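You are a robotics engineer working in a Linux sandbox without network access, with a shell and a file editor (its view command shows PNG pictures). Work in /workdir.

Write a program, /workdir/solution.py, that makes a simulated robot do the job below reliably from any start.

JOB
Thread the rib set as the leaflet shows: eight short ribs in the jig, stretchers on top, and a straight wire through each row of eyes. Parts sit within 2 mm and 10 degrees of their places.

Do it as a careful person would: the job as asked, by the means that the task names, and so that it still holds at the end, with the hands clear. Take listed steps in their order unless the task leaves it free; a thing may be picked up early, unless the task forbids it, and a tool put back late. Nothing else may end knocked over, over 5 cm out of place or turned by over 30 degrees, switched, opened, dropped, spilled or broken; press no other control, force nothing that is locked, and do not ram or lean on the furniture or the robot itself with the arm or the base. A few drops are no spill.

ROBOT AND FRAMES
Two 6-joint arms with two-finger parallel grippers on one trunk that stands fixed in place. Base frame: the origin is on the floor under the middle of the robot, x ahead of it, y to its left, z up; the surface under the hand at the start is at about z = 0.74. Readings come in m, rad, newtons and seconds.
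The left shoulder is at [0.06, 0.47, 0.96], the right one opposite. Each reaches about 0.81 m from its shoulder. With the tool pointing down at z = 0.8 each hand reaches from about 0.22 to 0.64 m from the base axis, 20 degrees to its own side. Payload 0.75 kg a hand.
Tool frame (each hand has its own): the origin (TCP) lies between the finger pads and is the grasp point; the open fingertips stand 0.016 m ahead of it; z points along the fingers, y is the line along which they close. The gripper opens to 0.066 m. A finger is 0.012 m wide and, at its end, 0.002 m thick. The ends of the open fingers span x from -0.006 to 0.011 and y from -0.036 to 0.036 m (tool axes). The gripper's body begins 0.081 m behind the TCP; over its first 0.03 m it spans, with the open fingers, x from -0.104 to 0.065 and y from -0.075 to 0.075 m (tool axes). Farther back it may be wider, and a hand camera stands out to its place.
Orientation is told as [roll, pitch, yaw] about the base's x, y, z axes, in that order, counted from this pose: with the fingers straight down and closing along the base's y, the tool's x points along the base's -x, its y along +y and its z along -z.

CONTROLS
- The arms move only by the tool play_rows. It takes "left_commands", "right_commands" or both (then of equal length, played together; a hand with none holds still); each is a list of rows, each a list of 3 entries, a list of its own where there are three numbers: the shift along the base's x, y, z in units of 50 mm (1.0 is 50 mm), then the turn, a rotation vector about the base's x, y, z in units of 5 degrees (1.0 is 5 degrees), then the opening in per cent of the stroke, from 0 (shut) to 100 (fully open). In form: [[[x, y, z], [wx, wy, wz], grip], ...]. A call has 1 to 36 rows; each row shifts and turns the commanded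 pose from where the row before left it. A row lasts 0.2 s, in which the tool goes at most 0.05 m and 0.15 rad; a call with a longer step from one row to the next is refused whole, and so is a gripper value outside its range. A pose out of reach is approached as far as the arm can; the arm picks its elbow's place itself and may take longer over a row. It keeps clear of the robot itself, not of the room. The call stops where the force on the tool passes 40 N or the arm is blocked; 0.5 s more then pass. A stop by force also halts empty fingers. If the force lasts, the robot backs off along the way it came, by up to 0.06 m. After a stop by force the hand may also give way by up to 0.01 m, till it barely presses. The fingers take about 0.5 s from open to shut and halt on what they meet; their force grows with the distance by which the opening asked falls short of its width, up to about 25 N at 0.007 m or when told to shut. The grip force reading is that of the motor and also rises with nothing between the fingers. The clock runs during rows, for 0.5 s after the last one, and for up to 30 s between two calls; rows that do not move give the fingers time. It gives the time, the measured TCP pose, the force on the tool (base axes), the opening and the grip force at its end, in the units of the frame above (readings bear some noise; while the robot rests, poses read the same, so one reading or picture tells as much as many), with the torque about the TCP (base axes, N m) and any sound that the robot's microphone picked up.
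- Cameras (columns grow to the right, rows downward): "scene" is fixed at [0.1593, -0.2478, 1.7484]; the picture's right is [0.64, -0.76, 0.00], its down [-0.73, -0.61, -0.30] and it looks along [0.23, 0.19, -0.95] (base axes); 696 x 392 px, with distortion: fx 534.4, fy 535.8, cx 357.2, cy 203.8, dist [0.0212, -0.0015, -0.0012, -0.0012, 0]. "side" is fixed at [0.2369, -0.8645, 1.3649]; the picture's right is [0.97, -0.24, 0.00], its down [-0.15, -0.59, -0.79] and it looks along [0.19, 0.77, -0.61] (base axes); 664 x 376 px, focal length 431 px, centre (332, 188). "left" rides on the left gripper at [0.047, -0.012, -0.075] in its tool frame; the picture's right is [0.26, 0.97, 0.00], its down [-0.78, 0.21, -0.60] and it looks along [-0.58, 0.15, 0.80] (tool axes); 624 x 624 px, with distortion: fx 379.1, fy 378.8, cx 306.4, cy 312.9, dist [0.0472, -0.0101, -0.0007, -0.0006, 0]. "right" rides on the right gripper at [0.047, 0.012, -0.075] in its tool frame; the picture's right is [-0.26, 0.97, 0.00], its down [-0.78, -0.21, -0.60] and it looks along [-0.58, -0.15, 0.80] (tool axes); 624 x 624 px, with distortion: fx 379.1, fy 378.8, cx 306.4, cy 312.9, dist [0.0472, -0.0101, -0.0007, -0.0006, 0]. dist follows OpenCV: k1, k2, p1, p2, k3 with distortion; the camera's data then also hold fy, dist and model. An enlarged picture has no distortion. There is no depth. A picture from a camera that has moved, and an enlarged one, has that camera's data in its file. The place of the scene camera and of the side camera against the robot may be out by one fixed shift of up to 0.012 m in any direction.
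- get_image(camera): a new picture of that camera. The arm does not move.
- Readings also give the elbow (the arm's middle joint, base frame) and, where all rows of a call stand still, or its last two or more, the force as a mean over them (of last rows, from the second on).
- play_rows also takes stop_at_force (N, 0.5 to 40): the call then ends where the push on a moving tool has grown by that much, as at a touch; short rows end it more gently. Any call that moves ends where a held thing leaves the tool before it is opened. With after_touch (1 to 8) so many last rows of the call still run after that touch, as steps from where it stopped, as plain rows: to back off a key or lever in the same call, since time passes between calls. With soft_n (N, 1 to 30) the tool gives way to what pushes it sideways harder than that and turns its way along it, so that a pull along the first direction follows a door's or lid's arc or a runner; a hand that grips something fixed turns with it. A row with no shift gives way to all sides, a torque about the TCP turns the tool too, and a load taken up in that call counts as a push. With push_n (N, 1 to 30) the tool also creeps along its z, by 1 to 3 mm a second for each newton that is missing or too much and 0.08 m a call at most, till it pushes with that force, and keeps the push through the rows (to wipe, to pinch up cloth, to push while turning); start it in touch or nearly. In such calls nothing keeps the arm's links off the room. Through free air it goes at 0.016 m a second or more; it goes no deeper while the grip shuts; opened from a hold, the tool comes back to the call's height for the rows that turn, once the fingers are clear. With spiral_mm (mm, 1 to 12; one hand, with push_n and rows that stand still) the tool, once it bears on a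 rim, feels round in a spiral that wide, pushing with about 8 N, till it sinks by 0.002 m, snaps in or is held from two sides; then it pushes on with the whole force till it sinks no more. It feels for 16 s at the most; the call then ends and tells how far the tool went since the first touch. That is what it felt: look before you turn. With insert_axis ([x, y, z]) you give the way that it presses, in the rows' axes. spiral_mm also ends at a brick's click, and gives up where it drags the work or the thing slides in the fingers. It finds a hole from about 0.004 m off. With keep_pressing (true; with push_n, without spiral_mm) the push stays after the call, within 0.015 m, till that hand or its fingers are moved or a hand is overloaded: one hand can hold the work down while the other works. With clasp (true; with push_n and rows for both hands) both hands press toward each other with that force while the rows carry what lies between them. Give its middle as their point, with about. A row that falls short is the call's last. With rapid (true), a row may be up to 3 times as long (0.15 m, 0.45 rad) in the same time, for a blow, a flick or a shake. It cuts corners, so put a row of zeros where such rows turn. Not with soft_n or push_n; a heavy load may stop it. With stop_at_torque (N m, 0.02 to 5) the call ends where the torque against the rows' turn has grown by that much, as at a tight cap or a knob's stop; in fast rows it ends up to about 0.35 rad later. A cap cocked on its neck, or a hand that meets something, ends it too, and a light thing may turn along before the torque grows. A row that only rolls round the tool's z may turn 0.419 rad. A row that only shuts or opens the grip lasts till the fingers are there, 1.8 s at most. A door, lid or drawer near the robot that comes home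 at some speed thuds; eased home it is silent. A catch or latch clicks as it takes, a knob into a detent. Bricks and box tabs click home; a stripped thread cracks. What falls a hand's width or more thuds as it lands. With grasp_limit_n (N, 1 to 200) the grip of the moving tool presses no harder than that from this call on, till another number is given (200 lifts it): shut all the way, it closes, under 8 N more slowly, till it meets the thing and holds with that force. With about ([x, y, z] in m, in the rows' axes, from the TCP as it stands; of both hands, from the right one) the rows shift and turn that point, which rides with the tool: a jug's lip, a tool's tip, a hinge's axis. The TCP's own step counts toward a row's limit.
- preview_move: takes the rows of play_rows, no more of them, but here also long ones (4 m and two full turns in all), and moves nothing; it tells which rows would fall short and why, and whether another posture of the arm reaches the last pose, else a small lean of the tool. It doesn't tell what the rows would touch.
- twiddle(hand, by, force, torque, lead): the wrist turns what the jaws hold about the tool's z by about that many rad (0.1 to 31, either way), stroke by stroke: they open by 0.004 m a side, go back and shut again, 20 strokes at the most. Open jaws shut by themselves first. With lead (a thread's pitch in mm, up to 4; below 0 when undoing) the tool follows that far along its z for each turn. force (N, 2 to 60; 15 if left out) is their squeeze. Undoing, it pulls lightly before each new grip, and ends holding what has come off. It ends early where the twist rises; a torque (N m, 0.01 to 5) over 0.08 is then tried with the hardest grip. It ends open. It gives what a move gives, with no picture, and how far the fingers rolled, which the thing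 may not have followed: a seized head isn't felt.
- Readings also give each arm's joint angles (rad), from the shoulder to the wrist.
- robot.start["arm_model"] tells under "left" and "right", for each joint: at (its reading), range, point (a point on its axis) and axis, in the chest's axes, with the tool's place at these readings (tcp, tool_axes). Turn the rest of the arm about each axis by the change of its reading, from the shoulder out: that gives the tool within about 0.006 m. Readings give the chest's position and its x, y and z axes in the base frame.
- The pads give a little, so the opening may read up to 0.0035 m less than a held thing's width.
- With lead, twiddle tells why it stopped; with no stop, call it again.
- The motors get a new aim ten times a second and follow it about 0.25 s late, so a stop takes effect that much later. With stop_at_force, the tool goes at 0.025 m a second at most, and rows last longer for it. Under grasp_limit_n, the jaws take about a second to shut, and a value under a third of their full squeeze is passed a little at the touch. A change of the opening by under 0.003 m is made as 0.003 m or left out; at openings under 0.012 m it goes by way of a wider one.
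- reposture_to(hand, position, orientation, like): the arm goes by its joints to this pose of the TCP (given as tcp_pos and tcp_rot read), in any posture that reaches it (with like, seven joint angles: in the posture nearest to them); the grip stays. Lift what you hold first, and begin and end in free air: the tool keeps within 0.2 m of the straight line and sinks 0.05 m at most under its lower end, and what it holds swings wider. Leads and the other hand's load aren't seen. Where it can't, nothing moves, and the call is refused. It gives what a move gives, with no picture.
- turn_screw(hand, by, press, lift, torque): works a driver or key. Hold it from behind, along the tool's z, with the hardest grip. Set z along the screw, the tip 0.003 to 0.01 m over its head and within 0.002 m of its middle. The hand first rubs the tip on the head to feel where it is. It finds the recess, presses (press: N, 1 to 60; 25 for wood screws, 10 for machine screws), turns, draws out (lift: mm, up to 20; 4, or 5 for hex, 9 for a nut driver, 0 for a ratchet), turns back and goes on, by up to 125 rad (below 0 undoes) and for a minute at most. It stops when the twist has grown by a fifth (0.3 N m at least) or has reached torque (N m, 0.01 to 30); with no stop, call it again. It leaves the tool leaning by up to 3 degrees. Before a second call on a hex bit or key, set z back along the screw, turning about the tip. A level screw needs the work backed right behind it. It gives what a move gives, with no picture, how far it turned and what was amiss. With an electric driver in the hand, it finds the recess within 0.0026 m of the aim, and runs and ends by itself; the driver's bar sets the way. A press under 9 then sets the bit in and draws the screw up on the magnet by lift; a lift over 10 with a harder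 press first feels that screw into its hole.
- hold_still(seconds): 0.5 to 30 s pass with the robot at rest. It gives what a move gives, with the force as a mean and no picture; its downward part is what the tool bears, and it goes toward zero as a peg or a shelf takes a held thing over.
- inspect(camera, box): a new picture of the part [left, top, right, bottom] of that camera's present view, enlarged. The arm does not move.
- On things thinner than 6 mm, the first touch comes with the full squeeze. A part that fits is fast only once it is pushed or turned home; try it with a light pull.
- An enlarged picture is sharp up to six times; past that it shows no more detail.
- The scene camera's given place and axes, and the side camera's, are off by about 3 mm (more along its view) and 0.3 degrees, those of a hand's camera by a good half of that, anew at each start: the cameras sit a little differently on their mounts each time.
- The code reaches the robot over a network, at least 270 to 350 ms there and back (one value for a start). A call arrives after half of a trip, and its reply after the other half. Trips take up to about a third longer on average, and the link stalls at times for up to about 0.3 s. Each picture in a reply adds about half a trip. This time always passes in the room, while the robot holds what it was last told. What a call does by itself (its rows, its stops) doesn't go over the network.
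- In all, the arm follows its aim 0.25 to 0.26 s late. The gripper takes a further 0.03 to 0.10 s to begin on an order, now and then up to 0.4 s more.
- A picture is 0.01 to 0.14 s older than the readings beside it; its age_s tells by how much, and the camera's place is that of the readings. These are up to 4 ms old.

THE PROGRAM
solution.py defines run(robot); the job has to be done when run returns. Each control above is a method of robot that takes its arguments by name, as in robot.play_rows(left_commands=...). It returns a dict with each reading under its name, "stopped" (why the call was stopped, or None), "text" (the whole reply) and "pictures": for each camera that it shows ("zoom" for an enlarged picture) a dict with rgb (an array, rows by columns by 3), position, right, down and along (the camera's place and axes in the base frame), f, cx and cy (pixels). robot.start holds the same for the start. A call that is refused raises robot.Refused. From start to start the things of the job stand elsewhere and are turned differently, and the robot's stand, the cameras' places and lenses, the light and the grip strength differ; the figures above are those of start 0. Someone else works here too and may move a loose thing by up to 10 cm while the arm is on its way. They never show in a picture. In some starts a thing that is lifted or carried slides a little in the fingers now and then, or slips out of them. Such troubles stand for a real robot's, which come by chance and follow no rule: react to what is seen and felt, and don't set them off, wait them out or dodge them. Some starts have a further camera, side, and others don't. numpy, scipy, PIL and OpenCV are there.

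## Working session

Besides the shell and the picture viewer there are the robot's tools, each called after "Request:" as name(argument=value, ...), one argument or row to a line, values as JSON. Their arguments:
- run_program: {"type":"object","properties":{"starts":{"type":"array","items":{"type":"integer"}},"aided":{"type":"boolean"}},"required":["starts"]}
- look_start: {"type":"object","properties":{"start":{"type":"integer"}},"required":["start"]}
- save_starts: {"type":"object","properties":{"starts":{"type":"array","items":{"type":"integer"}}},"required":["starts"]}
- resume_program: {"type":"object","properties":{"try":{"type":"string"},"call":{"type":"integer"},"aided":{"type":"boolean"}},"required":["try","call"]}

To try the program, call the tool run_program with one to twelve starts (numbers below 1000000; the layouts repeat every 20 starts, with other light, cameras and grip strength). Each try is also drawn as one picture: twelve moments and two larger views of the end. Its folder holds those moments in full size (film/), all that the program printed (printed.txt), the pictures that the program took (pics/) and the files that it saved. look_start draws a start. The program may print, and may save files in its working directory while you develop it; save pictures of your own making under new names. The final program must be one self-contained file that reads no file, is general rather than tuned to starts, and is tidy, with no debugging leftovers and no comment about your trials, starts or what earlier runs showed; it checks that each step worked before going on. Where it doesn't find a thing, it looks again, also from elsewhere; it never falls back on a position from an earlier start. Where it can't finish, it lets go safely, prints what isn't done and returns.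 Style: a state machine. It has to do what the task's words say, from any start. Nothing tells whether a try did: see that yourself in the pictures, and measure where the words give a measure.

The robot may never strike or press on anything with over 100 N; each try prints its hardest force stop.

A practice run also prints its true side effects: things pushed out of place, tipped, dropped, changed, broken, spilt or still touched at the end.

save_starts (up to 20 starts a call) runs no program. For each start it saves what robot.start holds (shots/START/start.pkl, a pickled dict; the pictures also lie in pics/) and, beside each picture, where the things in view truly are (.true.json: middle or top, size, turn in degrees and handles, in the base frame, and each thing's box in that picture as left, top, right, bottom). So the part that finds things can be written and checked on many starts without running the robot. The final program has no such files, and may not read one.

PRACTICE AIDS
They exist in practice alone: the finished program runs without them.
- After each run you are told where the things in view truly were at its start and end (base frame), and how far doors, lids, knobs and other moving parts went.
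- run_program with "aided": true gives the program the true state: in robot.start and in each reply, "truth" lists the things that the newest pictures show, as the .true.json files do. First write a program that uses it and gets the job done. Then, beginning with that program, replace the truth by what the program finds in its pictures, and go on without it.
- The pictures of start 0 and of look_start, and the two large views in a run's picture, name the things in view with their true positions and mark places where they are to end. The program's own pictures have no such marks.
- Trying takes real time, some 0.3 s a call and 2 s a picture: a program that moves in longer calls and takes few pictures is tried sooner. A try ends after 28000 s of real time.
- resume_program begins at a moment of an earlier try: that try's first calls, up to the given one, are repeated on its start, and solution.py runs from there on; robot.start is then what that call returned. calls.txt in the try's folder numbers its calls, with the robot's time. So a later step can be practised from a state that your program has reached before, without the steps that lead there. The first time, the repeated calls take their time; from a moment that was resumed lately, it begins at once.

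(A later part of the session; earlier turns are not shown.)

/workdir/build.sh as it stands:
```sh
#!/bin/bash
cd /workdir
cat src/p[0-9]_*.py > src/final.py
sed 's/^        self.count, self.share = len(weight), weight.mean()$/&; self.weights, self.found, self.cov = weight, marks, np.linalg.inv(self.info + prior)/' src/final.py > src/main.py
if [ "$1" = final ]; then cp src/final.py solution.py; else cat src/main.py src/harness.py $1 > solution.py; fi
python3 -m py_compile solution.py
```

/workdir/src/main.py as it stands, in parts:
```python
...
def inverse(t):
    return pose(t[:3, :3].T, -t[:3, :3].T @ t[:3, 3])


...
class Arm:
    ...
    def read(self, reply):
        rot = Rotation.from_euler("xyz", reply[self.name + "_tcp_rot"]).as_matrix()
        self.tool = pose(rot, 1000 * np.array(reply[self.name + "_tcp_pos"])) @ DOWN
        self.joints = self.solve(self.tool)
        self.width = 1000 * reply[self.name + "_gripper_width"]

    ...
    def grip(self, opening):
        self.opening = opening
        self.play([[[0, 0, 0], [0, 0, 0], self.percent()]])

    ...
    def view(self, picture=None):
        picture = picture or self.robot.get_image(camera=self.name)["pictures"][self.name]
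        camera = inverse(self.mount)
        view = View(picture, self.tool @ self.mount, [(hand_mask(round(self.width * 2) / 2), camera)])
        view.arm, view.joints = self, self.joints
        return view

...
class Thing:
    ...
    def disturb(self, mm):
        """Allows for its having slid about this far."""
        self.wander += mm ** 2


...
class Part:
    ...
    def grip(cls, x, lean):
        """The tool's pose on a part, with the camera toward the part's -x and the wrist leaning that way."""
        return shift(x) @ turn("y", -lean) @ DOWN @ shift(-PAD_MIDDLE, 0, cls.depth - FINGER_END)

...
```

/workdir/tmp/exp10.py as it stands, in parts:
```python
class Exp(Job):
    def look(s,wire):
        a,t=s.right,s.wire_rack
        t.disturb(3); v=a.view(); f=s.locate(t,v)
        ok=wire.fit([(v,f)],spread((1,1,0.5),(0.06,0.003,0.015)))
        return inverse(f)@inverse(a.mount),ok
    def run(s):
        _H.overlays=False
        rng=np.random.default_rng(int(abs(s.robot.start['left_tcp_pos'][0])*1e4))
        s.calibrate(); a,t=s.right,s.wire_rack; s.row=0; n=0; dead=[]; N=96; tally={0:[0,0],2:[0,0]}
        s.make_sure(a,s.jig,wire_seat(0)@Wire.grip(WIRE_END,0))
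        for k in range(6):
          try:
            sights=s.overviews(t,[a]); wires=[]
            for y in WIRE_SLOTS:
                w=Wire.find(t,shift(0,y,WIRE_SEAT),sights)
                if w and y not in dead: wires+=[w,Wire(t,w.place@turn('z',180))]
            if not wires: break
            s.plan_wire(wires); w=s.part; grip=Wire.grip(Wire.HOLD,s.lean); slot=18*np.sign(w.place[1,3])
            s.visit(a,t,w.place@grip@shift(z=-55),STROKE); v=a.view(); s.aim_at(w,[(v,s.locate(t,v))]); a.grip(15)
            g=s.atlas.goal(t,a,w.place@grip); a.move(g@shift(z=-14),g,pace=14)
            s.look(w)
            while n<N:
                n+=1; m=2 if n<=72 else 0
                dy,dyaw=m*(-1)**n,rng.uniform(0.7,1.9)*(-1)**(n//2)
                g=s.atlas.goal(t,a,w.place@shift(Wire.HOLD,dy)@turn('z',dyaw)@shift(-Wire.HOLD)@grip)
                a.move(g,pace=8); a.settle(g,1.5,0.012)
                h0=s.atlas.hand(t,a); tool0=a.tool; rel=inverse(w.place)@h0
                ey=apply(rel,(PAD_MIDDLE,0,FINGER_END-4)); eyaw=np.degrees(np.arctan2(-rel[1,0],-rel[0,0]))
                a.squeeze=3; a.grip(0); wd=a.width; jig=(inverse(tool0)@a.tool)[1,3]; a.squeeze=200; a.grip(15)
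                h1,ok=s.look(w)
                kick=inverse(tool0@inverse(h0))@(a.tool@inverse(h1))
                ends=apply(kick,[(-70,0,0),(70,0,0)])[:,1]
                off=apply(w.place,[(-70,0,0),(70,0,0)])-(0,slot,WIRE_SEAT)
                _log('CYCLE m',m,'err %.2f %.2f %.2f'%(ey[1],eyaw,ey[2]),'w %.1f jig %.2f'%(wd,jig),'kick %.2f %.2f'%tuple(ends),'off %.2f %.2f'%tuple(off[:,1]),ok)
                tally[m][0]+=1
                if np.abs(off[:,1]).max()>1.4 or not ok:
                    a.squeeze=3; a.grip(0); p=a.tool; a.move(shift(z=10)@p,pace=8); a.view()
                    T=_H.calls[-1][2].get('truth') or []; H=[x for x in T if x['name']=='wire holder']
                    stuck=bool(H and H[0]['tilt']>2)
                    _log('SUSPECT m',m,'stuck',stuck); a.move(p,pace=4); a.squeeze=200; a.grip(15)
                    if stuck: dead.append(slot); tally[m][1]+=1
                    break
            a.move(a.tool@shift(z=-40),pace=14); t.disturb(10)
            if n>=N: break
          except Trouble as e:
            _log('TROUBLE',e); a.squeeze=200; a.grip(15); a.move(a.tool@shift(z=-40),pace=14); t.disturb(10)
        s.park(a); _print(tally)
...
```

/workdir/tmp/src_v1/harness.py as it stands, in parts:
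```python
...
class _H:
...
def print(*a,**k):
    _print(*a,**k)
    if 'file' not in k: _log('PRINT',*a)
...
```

```bash
cd /workdir; cat > tmp/k2.py <<'E'
import glob,re,sys,numpy as np
rows=[]
for f in sorted(glob.glob('runs/%s_*/log.txt'%sys.argv[1])):
    L=open(f).read().split('\n')
    for i,l in enumerate(L):
        if 'CYCLE' in l:
            t=l.split(); k=t.index('m')
            rows.append([float(t[k+j]) for j in (1,3,4,5,7,9,11,12,14,15)]+[0,float(t[0])])
        if 'SUSPECT' in l:
            rows[-1][10]=2 if 'True' in l else 1
            print(f[5:18],l[-24:],rows[-1])
        if 'TROUBLE' in l: print(f[5:18],l)
R=np.array(rows); np.set_printoptions(precision=2,suppress=True,linewidth=200)
lat=(R[:,7]*88+R[:,6]*52)/140
for lo,hi in ((0,.4),(.4,.8),(.8,1.3),(1.3,2),(2,3),(3,9)):
    s=(np.abs(lat)>=lo)&(np.abs(lat)<hi); print('push',lo,hi,s.sum(),(R[s,10]==2).sum(),(R[s,10]==1).sum())
for sg in (1,-1):
  for lo,hi in ((0,.7),(.7,1.0),(1,1.4),(1.4,1.8),(1.8,3)):
    s=(np.abs(R[:,2])>=lo)&(np.abs(R[:,2])<hi)&(np.abs(R[:,1])>0.8)&(np.sign(R[:,1]*R[:,2])==sg); print('sg',sg,'yaw',lo,hi,s.sum(),(R[s,10]==2).sum(),(R[s,10]==1).sum())
E
python3 tmp/k2.py 031
```

```text
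031_start10/l  SUSPECT m 2 stuck False [2.0, 1.95, 1.4, 0.1, 0.7, 0.31, -0.03, 0.15, -0.78, 2.41, 1, 212.0]
031_start10/l  SUSPECT m 2 stuck False [2.0, -2.14, 1.64, 0.1, 0.2, 0.44, -2.35, -0.62, -0.85, 3.65, 1, 231.0]
031_start10/l  SUSPECT m 2 stuck False [2.0, 2.22, -1.57, -0.71, 0.9, -0.08, 2.85, 0.89, 0.16, 3.6, 1, 250.0]
031_start1012  SUSPECT m 2 stuck False [2.0, 1.66, 1.67, -0.56, 0.3, 0.32, 0.1, 0.18, -0.49, 2.63, 1, 108.0]
031_start1012  SUSPECT m 2 stuck False [2.0, -2.93, 1.06, -0.0, 0.3, -0.1, -3.85, -1.39, -0.79, 2.81, 1, 127.0]
031_start1012  SUSPECT m 2 stuck False [2.0, 1.15, 0.98, 0.4, 0.6, 0.23, 0.11, -0.05, -0.32, 2.48, 1, 154.0]
031_start1012 5 SUSPECT m 0 stuck True [0.0, -0.03, 1.31, 0.15, 0.6, 0.09, 0.02, 1.23, -2.75, 0.38, 2, 401.0]
031_start13/l 7 SUSPECT m 2 stuck True [2.0, -1.36, -1.25, -0.45, 0.0, -0.63, 0.53, -1.91, 0.26, -2.33, 2, 224.0]
031_start2/lo 2 SUSPECT m 2 stuck True [2.0, -1.6, -1.22, 0.01, 0.6, -0.55, -2.42, -3.29, 2.69, -0.53, 2, 78.0]
031_start2/lo 2 SUSPECT m 2 stuck True [2.0, -1.53, 1.67, -0.91, 0.3, 1.14, -0.02, 1.1, -3.43, 0.47, 2, 249.0]
031_start24/l 3 SUSPECT m 0 stuck True [0.0, -0.22, -1.3, 0.61, 0.0, -0.46, -1.19, -0.28, 3.55, -2.37, 2, 344.0]
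031_start24/l  348  445.0 TROUBLE the right arm has stopped: stopped in row 1 (right hand): the held thing left the tool; the commanded pose is now the measured one
031_start24/l 3 SUSPECT m 0 stuck True [0.0, -0.07, 1.8, -0.42, 0.0, 1.27, -0.96, 2.56, 3.33, -0.31, 2, 364.0]
031_start24/l  368  474.6 TROUBLE the right arm has stopped: stopped in row 1 (right hand): the held thing left the tool; the commanded pose is now the measured one
031_start24/l 3 SUSPECT m 0 stuck True [0.0, 0.29, 1.45, -1.01, 0.3, -0.31, -2.16, 1.36, 1.51, 0.44, 2, 383.0]
031_start24/l 9 SUSPECT m 0 stuck True [0.0, 0.51, -1.74, 0.51, 0.6, 0.08, 0.17, 0.01, 2.47, -0.53, 2, 451.0]
031_start3/lo 4 SUSPECT m 2 stuck True [2.0, -2.4, 0.83, -0.94, 0.1, 0.04, -1.26, -1.98, -4.12, 0.13, 2, 249.0]
031_start5/lo 9 SUSPECT m 2 stuck True [2.0, -2.32, 1.81, 0.44, 0.0, -1.48, -3.19, -1.49, -4.46, -0.03, 2, 48.0]
031_start5/lo 0 SUSPECT m 0 stuck True [0.0, 0.5, -1.24, 0.78, 0.4, 0.18, -0.12, -1.92, 2.63, -0.1, 2, 330.0]
031_start6/lo  SUSPECT m 2 stuck False [2.0, 1.52, 1.16, -0.05, 0.5, 0.61, 0.09, 0.06, -0.22, 2.42, 1, 109.0]
031_start6/lo  SUSPECT m 2 stuck False [2.0, -1.44, 0.94, -0.06, 0.5, 0.13, -2.05, -0.61, -0.71, 3.98, 1, 128.0]
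031_start6/lo 7 SUSPECT m 2 stuck True [2.0, 2.3, -0.91, 0.18, 0.5, -0.3, 0.64, -0.26, 3.27, 6.95, 2, 147.0]
031_start6/lo  SUSPECT m 2 stuck False [2.0, 1.52, 0.71, 0.34, 0.5, 0.57, -0.01, -0.13, 0.34, 2.43, 1, 170.0]
031_start6/lo  SUSPECT m 2 stuck False [2.0, -1.42, 1.55, -0.22, 0.0, -1.64, -3.09, -3.09, -3.52, 0.57, 1, 239.0]
031_start6/lo  SUSPECT m 2 stuck False [2.0, 1.22, 1.98, -0.33, 0.5, 0.78, 0.01, 0.0, -0.3, 2.87, 1, 300.0]
push 0 0.4 79 3 6
push 0.4 0.8 43 3 0
push 0.8 1.3 45 3 2
push 1.3 2 72 1 1
push 2 3 267 2 1
push 3 9 152 0 1
sg 1 yaw 0 0.7 27 0 0
sg 1 yaw 0.7 1.0 53 0 2
sg 1 yaw 1 1.4 81 2 1
sg 1 yaw 1.4 1.8 78 0 2
sg 1 yaw 1.8 3 29 0 1
sg -1 yaw 0 0.7 22 0 0
sg -1 yaw 0.7 1.0 49 2 1
sg -1 yaw 1 1.4 100 0 1
sg -1 yaw 1.4 1.8 71 1 3
sg -1 yaw 1.8 3 24 1 0
```

```bash
cd /workdir; cat >> tmp/k2.py <<'E'
for name,s in (('neg',R[:,1]<-.9),('mid',np.abs(R[:,1])<.9),('pos',R[:,1]>.9)):
    r=R[s]; l=lat[s]; rot=np.degrees((r[:,7]-r[:,6])/140)
    print(name,len(r),'ey %.2f'%r[:,1].mean(),'push %.2f sd %.2f'%(l.mean(),(l-r[:,1]).std()),'jig',r[:,5].mean().round(2),r[:,5].std().round(2),'rot',np.polyfit(r[:,2],rot,1),'w',np.histogram(r[:,4],[-.1,.15,.35,.55,2])[0],'off',r[:,8:10].mean(0))
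E
python3 tmp/k2.py 031 | tail -3; grep CYCLE runs/031_start10/log.txt | sed -n 38,52p | cut -c13-; grep CYCLE runs/031_start1012/log.txt | sed -n 16,28p | cut -c13-
```

```text
neg 260 ey -1.88 push -2.68 sd 0.75 jig -0.59 0.66 rot [ 0.69 -0.32] w [52 86 47 75] off [-0.22  0.07]
mid 138 ey -0.01 push -0.12 sd 0.74 jig -0.03 0.74 rot [ 0.46 -0.02] w [25 45 20 48] off [-0.1  -0.05]
pos 260 ey 1.98 push 2.38 sd 0.78 jig 0.29 0.63 rot [0.41 0.11] w [ 38 102  41  79] off [-0.22 -0.13]
CYCLE m 2 err 2.30 -1.72 0.81 w 0.2 jig -0.27 kick 3.06 1.78 off 0.28 -0.62 True
CYCLE m 2 err -1.98 -1.89 0.98 w 0.4 jig -0.19 kick 0.25 -4.09 off 0.27 -0.45 True
CYCLE m 2 err 2.64 1.91 0.56 w 0.4 jig 0.28 kick 1.79 4.03 off -0.83 0.16 True
CYCLE m 2 err -1.44 1.00 1.23 w 0.4 jig -1.03 kick -2.92 -2.39 off -0.89 0.40 True
CYCLE m 2 err 2.16 -1.17 0.73 w 0.2 jig 0.17 kick 3.09 2.29 off 0.27 -0.65 True
CYCLE m 2 err -1.53 -1.60 0.23 w 0.4 jig -0.75 kick -0.22 -3.69 off 0.25 -0.66 True
CYCLE m 2 err 1.75 1.75 -0.43 w 0.0 jig 0.14 kick 0.12 2.34 off -0.83 0.45 True
CYCLE m 2 err -1.61 1.51 0.76 w 0.2 jig -0.09 kick -3.30 -0.96 off -0.84 0.46 True
CYCLE m 2 err 1.92 -0.67 0.93 w 0.4 jig 0.31 kick 2.77 2.60 off 0.06 -0.64 True
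CYCLE m 2 err -2.20 -1.78 -0.17 w 0.4 jig -0.51 kick -0.90 -4.09 off 0.29 -0.66 True
CYCLE m 2 err 1.95 1.40 0.10 w 0.7 jig 0.31 kick -0.03 0.15 off -0.78 2.41 True
CYCLE m 2 err -2.14 1.64 0.10 w 0.2 jig 0.44 kick -2.35 -0.62 off -0.85 3.65 True
CYCLE m 2 err 2.22 -1.57 -0.71 w 0.9 jig -0.08 kick 2.85 0.89 off 0.16 3.60 True
CYCLE m 2 err -2.22 -1.40 -0.19 w 0.4 jig -0.41 kick -1.59 -4.33 off 0.26 -0.27 True
CYCLE m 2 err 2.90 1.57 -0.14 w 0.4 jig 0.24 kick 1.72 3.49 off -0.84 0.46 True
CYCLE m 2 err 2.20 1.54 0.17 w 0.0 jig 0.27 kick 1.38 3.27 off -0.69 0.47 True
CYCLE m 2 err -2.29 0.94 0.16 w 0.0 jig -0.90 kick -4.13 -2.78 off -0.83 0.46 True
CYCLE m 2 err 1.80 -0.59 0.00 w 0.9 jig 0.14 kick 1.50 2.63 off 0.26 -0.57 True
CYCLE m 2 err -1.62 -1.48 -0.22 w 0.3 jig -0.61 kick -0.64 -3.09 off 0.29 -0.63 True
CYCLE m 2 err 2.22 1.55 0.41 w 0.0 jig 0.11 kick 0.97 2.55 off -0.80 0.39 True
CYCLE m 2 err -2.04 0.62 0.24 w 0.9 jig -0.70 kick -3.49 -3.11 off -0.61 -0.06 True
CYCLE m 2 err 2.59 -0.76 -0.11 w 0.9 jig 0.79 kick 3.35 3.39 off 0.32 -0.62 True
CYCLE m 2 err -2.01 -1.63 -0.02 w 0.3 jig -1.23 kick -0.62 -4.66 off 0.30 -0.62 True
CYCLE m 2 err 1.66 1.67 -0.56 w 0.3 jig 0.32 kick 0.10 0.18 off -0.49 2.63 True
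CYCLE m 2 err -2.93 1.06 -0.00 w 0.3 jig -0.10 kick -3.85 -1.39 off -0.79 2.81 True
CYCLE m 2 err 1.86 -1.85 -0.36 w 0.3 jig -0.17 kick 5.82 1.33 off -0.83 0.03 True
CYCLE m 2 err -2.59 -1.12 0.35 w 0.3 jig -0.46 kick -2.37 -3.56 off 0.35 -0.13 True
CYCLE m 2 err 1.15 0.98 0.40 w 0.6 jig 0.23 kick 0.11 -0.05 off -0.32 2.48 True
```

```bash
cd /workdir; awk '$1>=238 && $1<=247' runs/029_start24/log.txt | cut -c1-190 | grep -v TRUTH; awk '$1>=243 && $1<=247' runs/029_start24/log.txt | grep TRUTH
```

```text
 238  626.3   fit 11 n 240 share 0.90 weak 0.84 [-0.64 -0.35 0.77 |-1.7 2.5 -3.0] sd [0.08 0.08 0.15 |2.3 2.1 1.1]
 238  626.3   sight wire holder ok
 238  626.3   fit wire n 430 share 0.98 weak 0.96 [-0.00 -0.08 -0.30 |0.0 1.1 0.3] sd [1.00 0.03 0.05 |10.0 0.8 0.4]
 238  626.3   part wire [-110.     17.89   17.72  110.     17.96   17.48] roll 0.0
 238  626.3   wire_end -1 -0.4
 238  626.3   wire_end -1 0.09999999999999998
 238  626.3   ALONG True [ 0.15 17.92 17.6 ]
 238  626.3   fit wire n 430 share 0.97 weak 0.96 [0.00 -0.06 -0.26 |-0.0 -0.5 -0.0] sd [1.00 0.03 0.05 |10.0 0.8 0.4]
 238  626.3   part wire [-110.    -18.05   17.59  110.    -18.06   17.7 ] roll 0.0
 238  626.3   wire_end -1 None
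 238  626.3   wire_end 1 -0.15000000000000002
 238  626.3   wire_end -1 -0.4
 238  626.3   ALONG True [  0.13 -18.06  17.64]
 238  626.3   doubt r wire holder 1.5
 239  629.6   rows r 7 w 66.1 ff 0.2 F [-3.5, -1.7, 1.8] 
 239  629.6   travel r at [ 394. -292.  822.] miss [0.25 -0.75 -0.19 |-1.6 4.4 -3.1] q [ 0.62  0.49  1.77 -0.28  1.17 -0.71]
 240  629.6   fit 11 n 175 share 0.96 weak 0.92 [0.18 -0.47 0.54 |-2.0 -2.2 0.0] sd [0.07 0.05 0.16 |2.7 1.7 0.7]
 240  629.6   sight wire holder ok
 240  629.6   fit wire n 145 share 1.00 weak 1.00 [-0.00 -0.10 0.01 |-0.0 0.0 0.1] sd [1.00 0.05 0.50 |60.0 3.0 0.7]
 240  629.6   part wire [-109.85   17.78   17.73  110.15   17.87   17.49] roll 0.0
 241  631.7   rows r 1 w 14.8 ff 0.1 F [-1.4, -0.4, 0.8] 
 242  634.5   rows r 10 w 14.8 ff 0.1 F [0.5, 1.0, 1.6] 
 242  634.5   move r at [ 392. -311.  770.] miss [0.02 -0.36 1.06 |-1.4 0.6 -1.4] q [ 0.59  0.57  1.84 -0.31  1.01 -0.69]
 243  634.5   fit 11 n 133 share 0.87 weak 0.49 [0.40 -0.34 -0.74 |1.1 1.1 -1.5] sd [0.10 0.04 0.10 |2.7 1.0 1.1]
 243  634.5   sight wire holder ok
 243  634.5   fit wire n 143 share 0.97 weak 0.97 [-0.00 0.01 0.00 |-0.0 -0.0 -0.3] sd [1.00 0.07 0.50 |60.0 3.0 0.6]
 243  634.5   part wire [-109.85   17.82   17.73  110.15   17.84   17.49] roll -0.0
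 244  636.8   rows r 1 w 0.3 ff 15.1 F [-1.1, -0.6, 1.5] 
 244  636.8 STATE lift_wire slot 7 [('r', -66, 15)] real 645
 245  638.7   rows r 5 w 0.0 ff 14.5 F [3.2, 1.0, -3.2] 
 245  638.7   move r at [ 391. -312.  783.] miss [-0.10 0.09 0.29 |0.4 -2.0 -1.0] q [ 0.59  0.54  1.84 -0.31  1.04 -0.69]
 246  640.6   rows r 5 w 0.0 ff 14.4 F [-3.6, -1.8, 0.4] 
 246  640.6   move r at [ 408. -313.  782.] miss [-0.29 0.29 1.40 |0.4 -4.0 -1.0] q [ 0.56  0.57  1.78 -0.31  1.06 -0.73]
 247  640.6   fit 11 n 76 share 0.55 weak 0.00 [0.00 -2.49 4.72 |-1.1 7.0 14.7] sd [1.00 1.03 2.18 |10.0 9.1 4.5]
 247  640.6   fit 11 n 77 share 0.99 weak 0.98 [0.00 2.86 -5.73 |1.5 -1.5 19.9] sd [1.00 0.05 0.31 |10.0 4.0 1.9]
 245  638.7     TRUTH straight wire [ 425. -335.  763.] -94.0 [220.   1.   1.]
 245  638.7     TRUTH straight wire [ 388. -332.  772.] -96.0 [220.   1.   1.]
 245  638.7     TRUTH wire holder [ 405. -334.  759.] -94.0 [230.  75.  21.]
 246  640.6     TRUTH straight wire [ 443. -337.  762.] -95.0 [220.   1.   1.]
 246  640.6     TRUTH straight wire [ 406. -334.  770.] -96.0 [220.   1.   1.]
 246  640.6     TRUTH wire holder [ 423. -336.  758.] -94.0 [230.  75.  21.]
```

```bash
cd /workdir; python3 - <<'E'
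s=open('tmp/exp10.py').read()
s=s.replace("N=96; tally={0:[0,0],2:[0,0]}","N=NN; tally={m:[0,0,0] for m in MODES}")
s=s.replace("m=2 if n<=72 else 0","m=MODES[n%len(MODES)]")
s=s.replace("dy,dyaw=m*(-1)**n,rng.uniform(0.7,1.9)*(-1)**(n//2)","dy,dyaw=0,rng.uniform(0.9,1.9)*rng.choice([-1,1])")
s=s.replace("a.squeeze=3; a.grip(0); wd=a.width; jig=(inverse(tool0)@a.tool)[1,3];","a.squeeze=200; a.grip(m); wd=a.width; jig=_H.calls[-1][2]['right_finger_force'];")
s=s.replace("if stuck: dead.append(slot); tally[m][1]+=1","tally[m][2-stuck]+=1\n                    if stuck: dead.append(slot)")
open('tmp/exp11_body.py','w').write(s)
open('tmp/exp11.py','w').write(s+"\nNN=24; MODES=[1.6,1.3,1.1,0.9,0.7,0.5,0.3,0.1]\n")
E
./build.sh tmp/exp11.py
```

```text
(no output)
```

Request:
run_program(
  starts=[2,10],
  aided=true,
)

```text
start 2: the program ran to its end; ended at 171 s after 123 calls; force stops 0; side effects: none; picture: runs/032_start2/film.png
truly, at the start (base frame, m): threading jig middle [0.51, 0.035, 0.756], turned -90.0 degrees; short black rib middle [0.506, 0.379, 0.764], turned -90.0 degrees; short black rib middle [0.506, 0.355, 0.764], turned -90.0 degrees; short black rib middle [0.513, 0.331, 0.764], turned 90.0 degrees; short black rib middle [0.506, 0.307, 0.764], turned -90.0 degrees; short black rib middle [0.506, 0.283, 0.764], turned -90.0 degrees; short black rib middle [0.513, 0.259, 0.764], turned 90.0 degrees; short black rib middle [0.507, 0.235, 0.764], turned -90.0 degrees; short black rib middle [0.507, 0.211, 0.764], turned -90.0 degrees; straight wire middle [0.566, -0.255, 0.759], turned -72.0 degrees; straight wire middle [0.532, -0.267, 0.759], turned -72.0 degrees; long rib holder middle [0.51, 0.295, 0.754], turned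 -90.0 degrees; wire holder middle [0.549, -0.261, 0.75], turned -72.0 degrees
truly, at the end (base frame, m): threading jig middle [0.51, 0.035, 0.756], turned -90.0 degrees; short black rib middle [0.506, 0.379, 0.764], turned -90.0 degrees; short black rib middle [0.506, 0.355, 0.764], turned -90.0 degrees; short black rib middle [0.513, 0.331, 0.764], turned 90.0 degrees; short black rib middle [0.506, 0.307, 0.764], turned -90.0 degrees; short black rib middle [0.506, 0.283, 0.764], turned -90.0 degrees; short black rib middle [0.513, 0.259, 0.764], turned 90.0 degrees; short black rib middle [0.507, 0.235, 0.764], turned -90.0 degrees; short black rib middle [0.507, 0.211, 0.764], turned -90.0 degrees; straight wire middle [0.577, -0.252, 0.759], turned -77.0 degrees; straight wire middle [0.542, -0.26, 0.759], turned -78.0 degrees; long rib holder middle [0.51, 0.295, 0.754], turned -90.0 degrees; wire holder middle [0.56, -0.256, 0.75], turned -77.0 degrees; red rosette middle [0.535, -0.775, 0.76], turned -90.0 degrees
{1.6: [3, 0, 0], 1.3: [3, 0, 0], 1.1: [3, 0, 0], 0.9: [3, 0, 0], 0.7: [3, 0, 0], 0.5: [3, 0, 0], 0.3: [3, 0, 0], 0.1: [3, 0, 0]}
calls 123 time 170.8 real 203

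start 10: the program ran to its end; ended at 143 s after 110 calls; force stops 0; side effects: none; picture: runs/032_start10/film.png
truly, at the start (base frame, m): threading jig middle [0.46, -0.015, 0.756], turned -90.0 degrees; short black rib middle [0.456, 0.329, 0.764], turned -90.0 degrees; short black rib middle [0.456, 0.305, 0.764], turned -90.0 degrees; short black rib middle [0.463, 0.281, 0.764], turned 90.0 degrees; short black rib middle [0.456, 0.257, 0.764], turned -90.0 degrees; short black rib middle [0.457, 0.233, 0.764], turned -90.0 degrees; short black rib middle [0.463, 0.209, 0.764], turned 90.0 degrees; short black rib middle [0.457, 0.185, 0.764], turned -90.0 degrees; short black rib middle [0.457, 0.161, 0.764], turned -90.0 degrees; straight wire middle [0.487, -0.334, 0.759], turned -111.0 degrees; straight wire middle [0.453, -0.321, 0.759], turned -111.0 degrees; long rib holder middle [0.46, 0.245, 0.754], turned -90.0 degrees; wire holder middle [0.47, -0.328, 0.75], turned -111.0 degrees
truly, at the end (base frame, m): threading jig middle [0.46, -0.015, 0.756], turned -90.0 degrees; short black rib middle [0.456, 0.329, 0.764], turned -90.0 degrees; short black rib middle [0.456, 0.305, 0.764], turned -90.0 degrees; short black rib middle [0.463, 0.281, 0.764], turned 90.0 degrees; short black rib middle [0.456, 0.257, 0.764], turned -90.0 degrees; short black rib middle [0.457, 0.233, 0.764], turned -90.0 degrees; short black rib middle [0.463, 0.209, 0.764], turned 90.0 degrees; short black rib middle [0.457, 0.185, 0.764], turned -90.0 degrees; short black rib middle [0.457, 0.161, 0.764], turned -90.0 degrees; straight wire middle [0.484, -0.335, 0.759], turned -116.0 degrees; straight wire middle [0.452, -0.318, 0.759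], turned -116.0 degrees; wire holder middle [0.468, -0.327, 0.75], turned -116.0 degrees; long rib holder middle [0.46, 0.245, 0.754], turned -90.0 degrees
{1.6: [3, 0, 0], 1.3: [3, 0, 0], 1.1: [3, 0, 0], 0.9: [3, 0, 0], 0.7: [3, 0, 0], 0.5: [3, 0, 0], 0.3: [3, 0, 0], 0.1: [3, 0, 0]}
calls 110 time 142.6 real 171
```

```bash
cd /workdir; for r in runs/032_*; do grep CYCLE $r/log.txt | cut -c19- | sort -k2,2; done
```

```text
m 0.1 err -0.18 1.26 0.36 w 0.0 jig 33.10 kick -0.81 -0.01 off -0.87 0.46 True
m 0.1 err 0.30 -1.27 0.01 w 0.0 jig 32.90 kick 0.64 0.20 off 0.33 -0.66 True
m 0.1 err 0.32 -1.04 -0.63 w 0.0 jig 33.30 kick 1.85 -0.60 off 0.16 -0.30 True
m 0.3 err -0.47 1.03 -0.29 w 0.0 jig 32.50 kick -0.67 -0.19 off -0.79 0.45 True
m 0.3 err 0.45 -1.68 -0.29 w 0.0 jig 32.60 kick 2.32 -0.50 off 0.26 -0.61 True
m 0.3 err 0.90 -0.81 -0.10 w 0.0 jig 32.90 kick -0.09 -0.16 off 0.24 -0.46 True
m 0.5 err -0.02 -1.33 -0.44 w 0.0 jig 32.70 kick 1.92 -1.19 off 0.27 -0.66 True
m 0.5 err -0.51 -0.98 -0.12 w 0.0 jig 32.70 kick 0.77 -1.26 off -0.50 -0.19 True
m 0.5 err 1.04 0.85 -0.09 w 0.0 jig 33.20 kick 0.15 0.47 off -0.82 0.49 True
m 0.7 err -0.14 -1.08 0.17 w 0.0 jig 32.90 kick 0.36 0.05 off 0.24 -0.60 True
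m 0.7 err 0.46 -1.54 0.73 w 0.0 jig 32.90 kick 1.89 -1.31 off 0.32 -0.58 True
m 0.7 err 0.65 1.72 -0.05 w 0.0 jig 33.00 kick -0.15 0.81 off -0.76 -0.24 True
m 0.9 err 0.21 1.04 0.48 w 0.0 jig 32.50 kick -1.51 0.79 off -0.84 0.46 True
m 0.9 err 0.41 -0.90 -0.26 w 0.0 jig 33.50 kick 1.90 -0.62 off 0.25 -0.60 True
m 0.9 err 0.92 -1.87 -0.45 w 0.0 jig 32.10 kick 2.27 0.16 off 0.29 -0.60 True
m 1.1 err -0.10 1.27 -0.16 w 0.0 jig 32.50 kick -1.58 0.14 off -0.80 0.42 True
m 1.1 err 0.24 1.20 -0.21 w 0.0 jig 32.80 kick -0.71 0.58 off -0.83 0.43 True
m 1.1 err 0.69 -1.37 -0.60 w 0.0 jig 31.50 kick 1.01 -0.44 off 0.24 -0.59 True
m 1.3 err -0.48 -1.88 0.78 w 2.2 jig 0.20 kick 0.32 -0.06 off -0.89 -0.65 True
m 1.3 err 0.56 -1.35 0.33 w 2.0 jig 0.00 kick -0.03 0.01 off 0.17 -0.29 True
m 1.3 err 0.70 -1.49 -0.54 w 2.2 jig 0.10 kick 0.08 -0.15 off -0.26 0.18 True
m 1.6 err -0.05 -1.44 -0.29 w 2.0 jig 0.10 kick -0.70 -0.62 off 0.08 -0.64 True
m 1.6 err -0.08 0.87 0.20 w 2.0 jig 0.00 kick -0.18 -0.07 off 0.18 -0.32 True
m 1.6 err 0.11 -1.38 -0.38 w 2.0 jig 0.10 kick 0.09 0.28 off -0.84 0.48 True
m 0.1 err -0.16 -1.36 -0.77 w 0.0 jig 32.30 kick -0.06 -0.66 off -0.40 0.14 True
m 0.1 err -0.25 1.26 -1.06 w 0.0 jig 32.90 kick -0.72 0.03 off -0.87 0.43 True
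m 0.1 err 0.72 -0.89 0.24 w 0.0 jig 32.50 kick 2.15 -0.26 off 0.29 -0.57 True
m 0.3 err -0.28 0.99 -0.35 w 0.0 jig 32.40 kick -0.45 -0.24 off -0.85 0.48 True
m 0.3 err -0.90 1.76 -1.10 w 0.0 jig 32.40 kick -1.59 1.22 off -0.77 0.52 True
m 0.3 err 0.48 -1.66 0.79 w 0.0 jig 33.10 kick 2.24 -0.37 off 0.29 -0.57 True
m 0.5 err -0.09 -1.82 -0.22 w 0.0 jig 33.20 kick 3.11 1.01 off 0.20 -0.56 True
m 0.5 err 0.04 1.12 0.17 w 0.0 jig 32.60 kick -0.60 2.77 off 0.16 0.56 True
m 0.5 err 1.04 -1.29 0.63 w 0.0 jig 32.60 kick 3.34 1.10 off 0.32 0.02 True
m 0.7 err -0.13 1.69 0.75 w 0.0 jig 32.80 kick -0.27 1.27 off -0.79 0.51 True
m 0.7 err -0.26 1.61 0.43 w 0.0 jig 32.70 kick 0.14 1.07 off 0.34 0.57 True
m 0.7 err 0.09 1.25 -0.00 w 0.0 jig 32.50 kick -1.20 0.88 off -0.84 0.52 True
m 0.9 err -0.85 0.92 1.16 w 0.0 jig 32.80 kick 0.04 0.07 off -0.01 0.55 True
m 0.9 err 0.12 -1.22 0.43 w 0.0 jig 32.50 kick 2.05 -1.13 off 0.35 -0.54 True
m 0.9 err 0.40 -1.27 0.97 w 0.0 jig 32.50 kick 1.67 -0.36 off 0.29 -0.57 True
m 1.1 err -0.61 1.29 -0.24 w 0.0 jig 33.20 kick 0.39 1.91 off -0.84 0.47 True
m 1.1 err 0.28 -1.85 0.97 w 0.0 jig 33.10 kick 3.44 -2.03 off 0.37 -0.54 True
m 1.1 err 0.38 -1.55 0.17 w 0.0 jig 32.50 kick 1.62 -0.47 off 0.25 -0.56 True
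m 1.3 err -0.23 -1.40 0.23 w 2.1 jig 0.00 kick 0.20 0.25 off -0.27 0.07 True
m 1.3 err -0.70 0.86 0.06 w 1.5 jig 0.40 kick -0.96 -0.78 off 0.36 0.59 True
m 1.3 err 0.71 -1.65 0.11 w 2.1 jig 0.20 kick 3.28 -1.66 off 0.34 -0.58 True
m 1.6 err -0.43 -1.38 -0.14 w 2.1 jig 0.10 kick -0.51 -0.35 off -0.41 -0.11 True
m 1.6 err -0.65 0.89 -1.06 w 2.1 jig 0.10 kick 0.25 0.15 off -0.07 -0.63 True
m 1.6 err 0.51 -0.95 -0.03 w 2.1 jig 0.00 kick -0.05 0.03 off -0.86 0.45 True
```

```bash
cd /workdir; python3 - <<'E'
s=open('tmp/exp11_body.py').read()
s=s.replace("dy,dyaw=0,rng","dy,dyaw=(m>0)*3.8*(-1)**(n//3+m),rng")
s=s.replace("a.squeeze=200; a.grip(m);","a.squeeze=3 if m==2 else 200; a.grip(0);")
s=s.replace("t.disturb(3); v=a.view()","t.disturb(4); v=a.view()")
s=s.replace("for k in range(6)","for k in range(9)")
open('tmp/exp11.py','w').write(s+"\nNN=130; MODES=[0,1,2]\n")
E
./build.sh tmp/exp11.py
```

```text
(no output)
```

Request:
run_program(
  starts=[24,2,3,6,10,13,5],
  aided=true,
)

```text
start 24: the program ran to its end; ended at 626 s after 464 calls; force stops 0; side effects: none; picture: runs/033_start24/film.png
truly, at the start (base frame, m): threading jig middle [0.41, -0.065, 0.756], turned -90.0 degrees; short black rib middle [0.407, 0.279, 0.764], turned -90.0 degrees; short black rib middle [0.407, 0.255, 0.764], turned -90.0 degrees; short black rib middle [0.413, 0.231, 0.764], turned 90.0 degrees; short black rib middle [0.407, 0.207, 0.764], turned -90.0 degrees; short black rib middle [0.407, 0.183, 0.764], turned -90.0 degrees; short black rib middle [0.413, 0.159, 0.764], turned 90.0 degrees; short black rib middle [0.407, 0.135, 0.764], turned -90.0 degrees; short black rib middle [0.407, 0.111, 0.764], turned -90.0 degrees; straight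 wire middle [0.425, -0.336, 0.759], turned -96.0 degrees; straight wire middle [0.389, -0.332, 0.759], turned -96.0 degrees; long rib holder middle [0.41, 0.195, 0.754], turned -90.0 degrees; wire holder middle [0.407, -0.334, 0.75], turned -96.0 degrees; rib set leaflet middle [0.717, -0.17, 0.873], turned -91.0 degrees
truly, at the end (base frame, m): threading jig middle [0.41, -0.065, 0.756], turned -90.0 degrees; short black rib middle [0.407, 0.279, 0.764], turned -90.0 degrees; short black rib middle [0.407, 0.255, 0.764], turned -90.0 degrees; short black rib middle [0.413, 0.231, 0.764], turned 90.0 degrees; short black rib middle [0.407, 0.207, 0.764], turned -90.0 degrees; short black rib middle [0.407, 0.183, 0.764], turned -90.0 degrees; short black rib middle [0.413, 0.159, 0.764], turned 90.0 degrees; short black rib middle [0.407, 0.135, 0.764], turned -90.0 degrees; short black rib middle [0.407, 0.111, 0.764], turned -90.0 degrees; straight wire middle [0.431, -0.339, 0.758], turned -106.0 degrees; straight wire middle [0.404, -0.333, 0.76], turned -111.0 degrees; wire holder middle [0.415, -0.335, 0.75], turned -105.0 degrees; long rib holder middle [0.41, 0.195, 0.754], turned -90.0 degrees
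{0: [28, 2, 1], 1: [28, 0, 2], 2: [28, 0, 2]}
calls 464 time 625.8 real 705

start 2: the program ran to its end; ended at 420 s after 263 calls; force stops 0; side effects: none; picture: runs/033_start2/film.png
truly, at the start (base frame, m): threading jig middle [0.51, 0.035, 0.756], turned -90.0 degrees; short black rib middle [0.506, 0.379, 0.764], turned -90.0 degrees; short black rib middle [0.506, 0.355, 0.764], turned -90.0 degrees; short black rib middle [0.513, 0.331, 0.764], turned 90.0 degrees; short black rib middle [0.506, 0.307, 0.764], turned -90.0 degrees; short black rib middle [0.506, 0.283, 0.764], turned -90.0 degrees; short black rib middle [0.513, 0.259, 0.764], turned 90.0 degrees; short black rib middle [0.507, 0.235, 0.764], turned -90.0 degrees; short black rib middle [0.507, 0.211, 0.764], turned -90.0 degrees; straight wire middle [0.566, -0.255, 0.759], turned -72.0 degrees; straight wire middle [0.532, -0.267, 0.759], turned -72.0 degrees; long rib holder middle [0.51, 0.295, 0.754], turned -90.0 degrees; wire holder middle [0.549, -0.261, 0.75], turned -72.0 degrees
truly, at the end (base frame, m): threading jig middle [0.51, 0.035, 0.756], turned -90.0 degrees; short black rib middle [0.506, 0.379, 0.764], turned -90.0 degrees; short black rib middle [0.506, 0.355, 0.764], turned -90.0 degrees; short black rib middle [0.513, 0.331, 0.764], turned 90.0 degrees; short black rib middle [0.506, 0.307, 0.764], turned -90.0 degrees; short black rib middle [0.506, 0.283, 0.764], turned -90.0 degrees; short black rib middle [0.513, 0.259, 0.764], turned 90.0 degrees; short black rib middle [0.507, 0.235, 0.764], turned -90.0 degrees; short black rib middle [0.507, 0.211, 0.764], turned -90.0 degrees; straight wire middle [0.57, -0.257,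 0.759], turned -79.0 degrees; straight wire middle [0.533, -0.264, 0.76], turned -78.0 degrees; long rib holder middle [0.51, 0.295, 0.754], turned -90.0 degrees; wire holder middle [0.552, -0.261, 0.75], turned -79.0 degrees; red rosette middle [0.535, -0.775, 0.76], turned -90.0 degrees
{0: [10, 0, 2], 1: [10, 0, 4], 2: [10, 1, 2]}
calls 263 time 419.7 real 452

start 3: the program ran to its end; ended at 741 s after 563 calls; force stops 0; side effects: none; picture: runs/033_start3/film.png
truly, at the start (base frame, m): threading jig middle [0.41, 0.035, 0.756], turned -90.0 degrees; short black rib middle [0.407, 0.379, 0.764], turned -90.0 degrees; short black rib middle [0.407, 0.355, 0.764], turned -90.0 degrees; short black rib middle [0.413, 0.331, 0.764], turned 90.0 degrees; short black rib middle [0.407, 0.307, 0.764], turned -90.0 degrees; short black rib middle [0.407, 0.283, 0.764], turned -90.0 degrees; short black rib middle [0.413, 0.259, 0.764], turned 90.0 degrees; short black rib middle [0.407, 0.235, 0.764], turned -90.0 degrees; short black rib middle [0.407, 0.211, 0.764], turned -90.0 degrees; straight wire middle [0.423, -0.251, 0.759], turned -114.0 degrees; straight wire middle [0.39, -0.237, 0.759], turned -114.0 degrees; long rib holder middle [0.41, 0.295, 0.754], turned -90.0 degrees; wire holder middle [0.407, -0.244, 0.75], turned -114.0 degrees
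truly, at the end (base frame, m): threading jig middle [0.41, 0.035, 0.756], turned -90.0 degrees; short black rib middle [0.407, 0.379, 0.764], turned -90.0 degrees; short black rib middle [0.407, 0.355, 0.764], turned -90.0 degrees; short black rib middle [0.413, 0.331, 0.764], turned 90.0 degrees; short black rib middle [0.407, 0.307, 0.764], turned -90.0 degrees; short black rib middle [0.407, 0.283, 0.764], turned -90.0 degrees; short black rib middle [0.413, 0.259, 0.764], turned 90.0 degrees; short black rib middle [0.407, 0.235, 0.764], turned -90.0 degrees; short black rib middle [0.407, 0.211, 0.764], turned -90.0 degrees; straight wire middle [0.415, -0.249, 0.758], turned -110.0 degrees; straight wire middle [0.39, -0.238, 0.76], turned -119.0 degrees; long rib holder middle [0.41, 0.295, 0.754], turned -90.0 degrees; wire holder middle [0.398, -0.241, 0.75], turned -112.0 degrees; peg board middle [0.5, -0.805, 0.759], turned -90.0 degrees
{0: [36, 1, 0], 1: [36, 1, 4], 2: [36, 0, 0]}
calls 563 time 740.6 real 881

start 6: the program ran to its end; ended at 387 s after 279 calls; force stops 0; side effects: none; picture: runs/033_start6/film.png
truly, at the start (base frame, m): threading jig middle [0.46, -0.115, 0.756], turned -90.0 degrees; short black rib middle [0.457, 0.229, 0.764], turned -90.0 degrees; short black rib middle [0.457, 0.205, 0.764], turned -90.0 degrees; short black rib middle [0.463, 0.181, 0.764], turned 90.0 degrees; short black rib middle [0.457, 0.157, 0.764], turned -90.0 degrees; short black rib middle [0.457, 0.133, 0.764], turned -90.0 degrees; short black rib middle [0.463, 0.109, 0.764], turned 90.0 degrees; short black rib middle [0.457, 0.085, 0.764], turned -90.0 degrees; short black rib middle [0.457, 0.061, 0.764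], turned -90.0 degrees; straight wire middle [0.457, -0.377, 0.759], turned -92.0 degrees; straight wire middle [0.421, -0.376, 0.759], turned -92.0 degrees; long rib holder middle [0.46, 0.145, 0.754], turned -90.0 degrees; wire holder middle [0.439, -0.377, 0.75], turned -92.0 degrees; rib set leaflet middle [0.78, -0.097, 0.873], turned -92.0 degrees
truly, at the end (base frame, m): threading jig middle [0.46, -0.115, 0.756], turned -90.0 degrees; short black rib middle [0.457, 0.229, 0.764], turned -90.0 degrees; short black rib middle [0.457, 0.205, 0.764], turned -90.0 degrees; short black rib middle [0.463, 0.181, 0.764], turned 90.0 degrees; short black rib middle [0.457, 0.157, 0.764], turned -90.0 degrees; short black rib middle [0.457, 0.133, 0.764], turned -90.0 degrees; short black rib middle [0.463, 0.109, 0.764], turned 90.0 degrees; short black rib middle [0.457, 0.085, 0.764], turned -90.0 degrees; short black rib middle [0.457, 0.061, 0.764], turned -90.0 degrees; straight wire middle [0.459, -0.383, 0.76], turned -101.0 degrees; straight wire middle [0.428, -0.378, 0.758], turned -94.0 degrees; wire holder middle [0.437, -0.38, 0.75], turned -101.0 degrees; long rib holder middle [0.46, 0.145, 0.754], turned -90.0 degrees
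{0: [18, 0, 0], 1: [19, 2, 1], 2: [18, 0, 0]}
calls 279 time 386.7 real 451

start 10: the program ran to its end; ended at 290 s after 201 calls; force stops 0; side effects: none; picture: runs/033_start10/film.png
truly, at the start (base frame, m): threading jig middle [0.46, -0.015, 0.756], turned -90.0 degrees; short black rib middle [0.456, 0.329, 0.764], turned -90.0 degrees; short black rib middle [0.456, 0.305, 0.764], turned -90.0 degrees; short black rib middle [0.463, 0.281, 0.764], turned 90.0 degrees; short black rib middle [0.456, 0.257, 0.764], turned -90.0 degrees; short black rib middle [0.457, 0.233, 0.764], turned -90.0 degrees; short black rib middle [0.463, 0.209, 0.764], turned 90.0 degrees; short black rib middle [0.457, 0.185, 0.764], turned -90.0 degrees; short black rib middle [0.457, 0.161, 0.764], turned -90.0 degrees; straight wire middle [0.487, -0.334, 0.759], turned -111.0 degrees; straight wire middle [0.453, -0.321, 0.759], turned -111.0 degrees; long rib holder middle [0.46, 0.245, 0.754], turned -90.0 degrees; wire holder middle [0.47, -0.328, 0.75], turned -111.0 degrees
truly, at the end (base frame, m): threading jig middle [0.46, -0.015, 0.756], turned -90.0 degrees; short black rib middle [0.456, 0.329, 0.764], turned -90.0 degrees; short black rib middle [0.456, 0.305, 0.764], turned -90.0 degrees; short black rib middle [0.463, 0.281, 0.764], turned 90.0 degrees; short black rib middle [0.456, 0.257, 0.764], turned -90.0 degrees; short black rib middle [0.457, 0.233, 0.764], turned -90.0 degrees; short black rib middle [0.463, 0.209, 0.764], turned 90.0 degrees; short black rib middle [0.457, 0.185, 0.764], turned -90.0 degrees; short black rib middle [0.457, 0.161, 0.764], turned -90.0 degrees; straight wire middle [0.477, -0.338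, 0.758], turned -128.0 degrees; straight wire middle [0.456, -0.322, 0.758], turned -120.0 degrees; wire holder middle [0.463, -0.328, 0.75], turned -126.0 degrees; long rib holder middle [0.46, 0.245, 0.754], turned -90.0 degrees; red rosette middle [0.485, -0.825, 0.76], turned -90.0 degrees
{0: [9, 0, 0], 1: [10, 0, 2], 2: [10, 2, 0]}
calls 201 time 290.0 real 309

start 13: the program ran to its end; ended at 320 s after 199 calls; force stops 0; side effects: none; picture: runs/033_start13/film.png
truly, at the start (base frame, m): threading jig middle [0.41, -0.015, 0.756], turned -90.0 degrees; short black rib middle [0.408, 0.325, 0.764], turned -86.0 degrees; short black rib middle [0.409, 0.301, 0.764], turned -86.0 degrees; short black rib middle [0.417, 0.277, 0.764], turned 94.0 degrees; short black rib middle [0.412, 0.253, 0.764], turned -86.0 degrees; short black rib middle [0.414, 0.229, 0.764], turned -86.0 degrees; short black rib middle [0.422, 0.205, 0.764], turned 94.0 degrees; short black rib middle [0.417, 0.181, 0.764], turned -86.0 degrees; short black rib middle [0.418, 0.157, 0.764], turned -86.0 degrees; straight wire middle [0.426, -0.289, 0.759], turned -80.0 degrees; straight wire middle [0.391, -0.295, 0.759], turned -80.0 degrees; long rib holder middle [0.416, 0.241, 0.754], turned -86.0 degrees; wire holder middle [0.409, -0.292, 0.75], turned -80.0 degrees; rib set leaflet middle [0.731, -0.082, 0.873], turned -96.0 degrees
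truly, at the end (base frame, m): threading jig middle [0.41, -0.015, 0.756], turned -90.0 degrees; short black rib middle [0.408, 0.325, 0.764], turned -86.0 degrees; short black rib middle [0.409, 0.301, 0.764], turned -86.0 degrees; short black rib middle [0.417, 0.277, 0.764], turned 94.0 degrees; short black rib middle [0.412, 0.253, 0.764], turned -86.0 degrees; short black rib middle [0.414, 0.229, 0.764], turned -86.0 degrees; short black rib middle [0.422, 0.205, 0.764], turned 94.0 degrees; short black rib middle [0.417, 0.181, 0.764], turned -86.0 degrees; short black rib middle [0.418, 0.157, 0.764], turned -86.0 degrees; straight wire middle [0.431, -0.293, 0.758], turned -86.0 degrees; straight wire middle [0.396, -0.296, 0.76], turned -82.0 degrees; wire holder middle [0.409, -0.297, 0.75], turned -83.0 degrees; long rib holder middle [0.416, 0.241, 0.754], turned -86.0 degrees; red rosette middle [0.435, -0.825, 0.76], turned -90.0 degrees
{0: [9, 0, 0], 1: [10, 2, 2], 2: [9, 0, 1]}
calls 199 time 319.8 real 349

start 5: the program ran to its end; ended at 582 s after 433 calls; force stops 0; side effects: none; picture: runs/033_start5/film.png
truly, at the start (base frame, m): threading jig middle [0.46, 0.035, 0.756], turned -90.0 degrees; short black rib middle [0.455, 0.377, 0.764], turned -88.0 degrees; short black rib middle [0.456, 0.353, 0.764], turned -88.0 degrees; short black rib middle [0.463, 0.33, 0.764], turned 92.0 degrees; short black rib middle [0.457, 0.305, 0.764], turned -88.0 degrees; short black rib middle [0.458, 0.281, 0.764], turned -88.0 degrees; short black rib middle [0.465, 0.258, 0.764], turned 92.0 degrees; short black rib middle [0.459, 0.233, 0.764], turned -88.0 degrees; short black rib middle [0.46, 0.209, 0.764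], turned -88.0 degrees; straight wire middle [0.466, -0.232, 0.759], turned -76.0 degrees; straight wire middle [0.431, -0.241, 0.759], turned -76.0 degrees; long rib holder middle [0.461, 0.293, 0.754], turned -88.0 degrees; wire holder middle [0.448, -0.236, 0.75], turned -76.0 degrees
truly, at the end (base frame, m): threading jig middle [0.46, 0.035, 0.756], turned -90.0 degrees; short black rib middle [0.455, 0.377, 0.764], turned -88.0 degrees; short black rib middle [0.456, 0.353, 0.764], turned -88.0 degrees; short black rib middle [0.463, 0.33, 0.764], turned 92.0 degrees; short black rib middle [0.457, 0.305, 0.764], turned -88.0 degrees; short black rib middle [0.458, 0.281, 0.764], turned -88.0 degrees; short black rib middle [0.465, 0.258, 0.764], turned 92.0 degrees; short black rib middle [0.459, 0.233, 0.764], turned -88.0 degrees; short black rib middle [0.46, 0.209, 0.764], turned -88.0 degrees; straight wire middle [0.462, -0.243, 0.758], turned -92.0 degrees; straight wire middle [0.438, -0.233, 0.758], turned -101.0 degrees; long rib holder middle [0.461, 0.293, 0.754], turned -88.0 degrees; wire holder middle [0.452, -0.242, 0.75], turned -99.0 degrees; red rosette middle [0.485, -0.775, 0.76], turned -90.0 degrees
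{0: [26, 1, 0], 1: [26, 0, 4], 2: [26, 1, 1]}
calls 433 time 582.1 real 713
```

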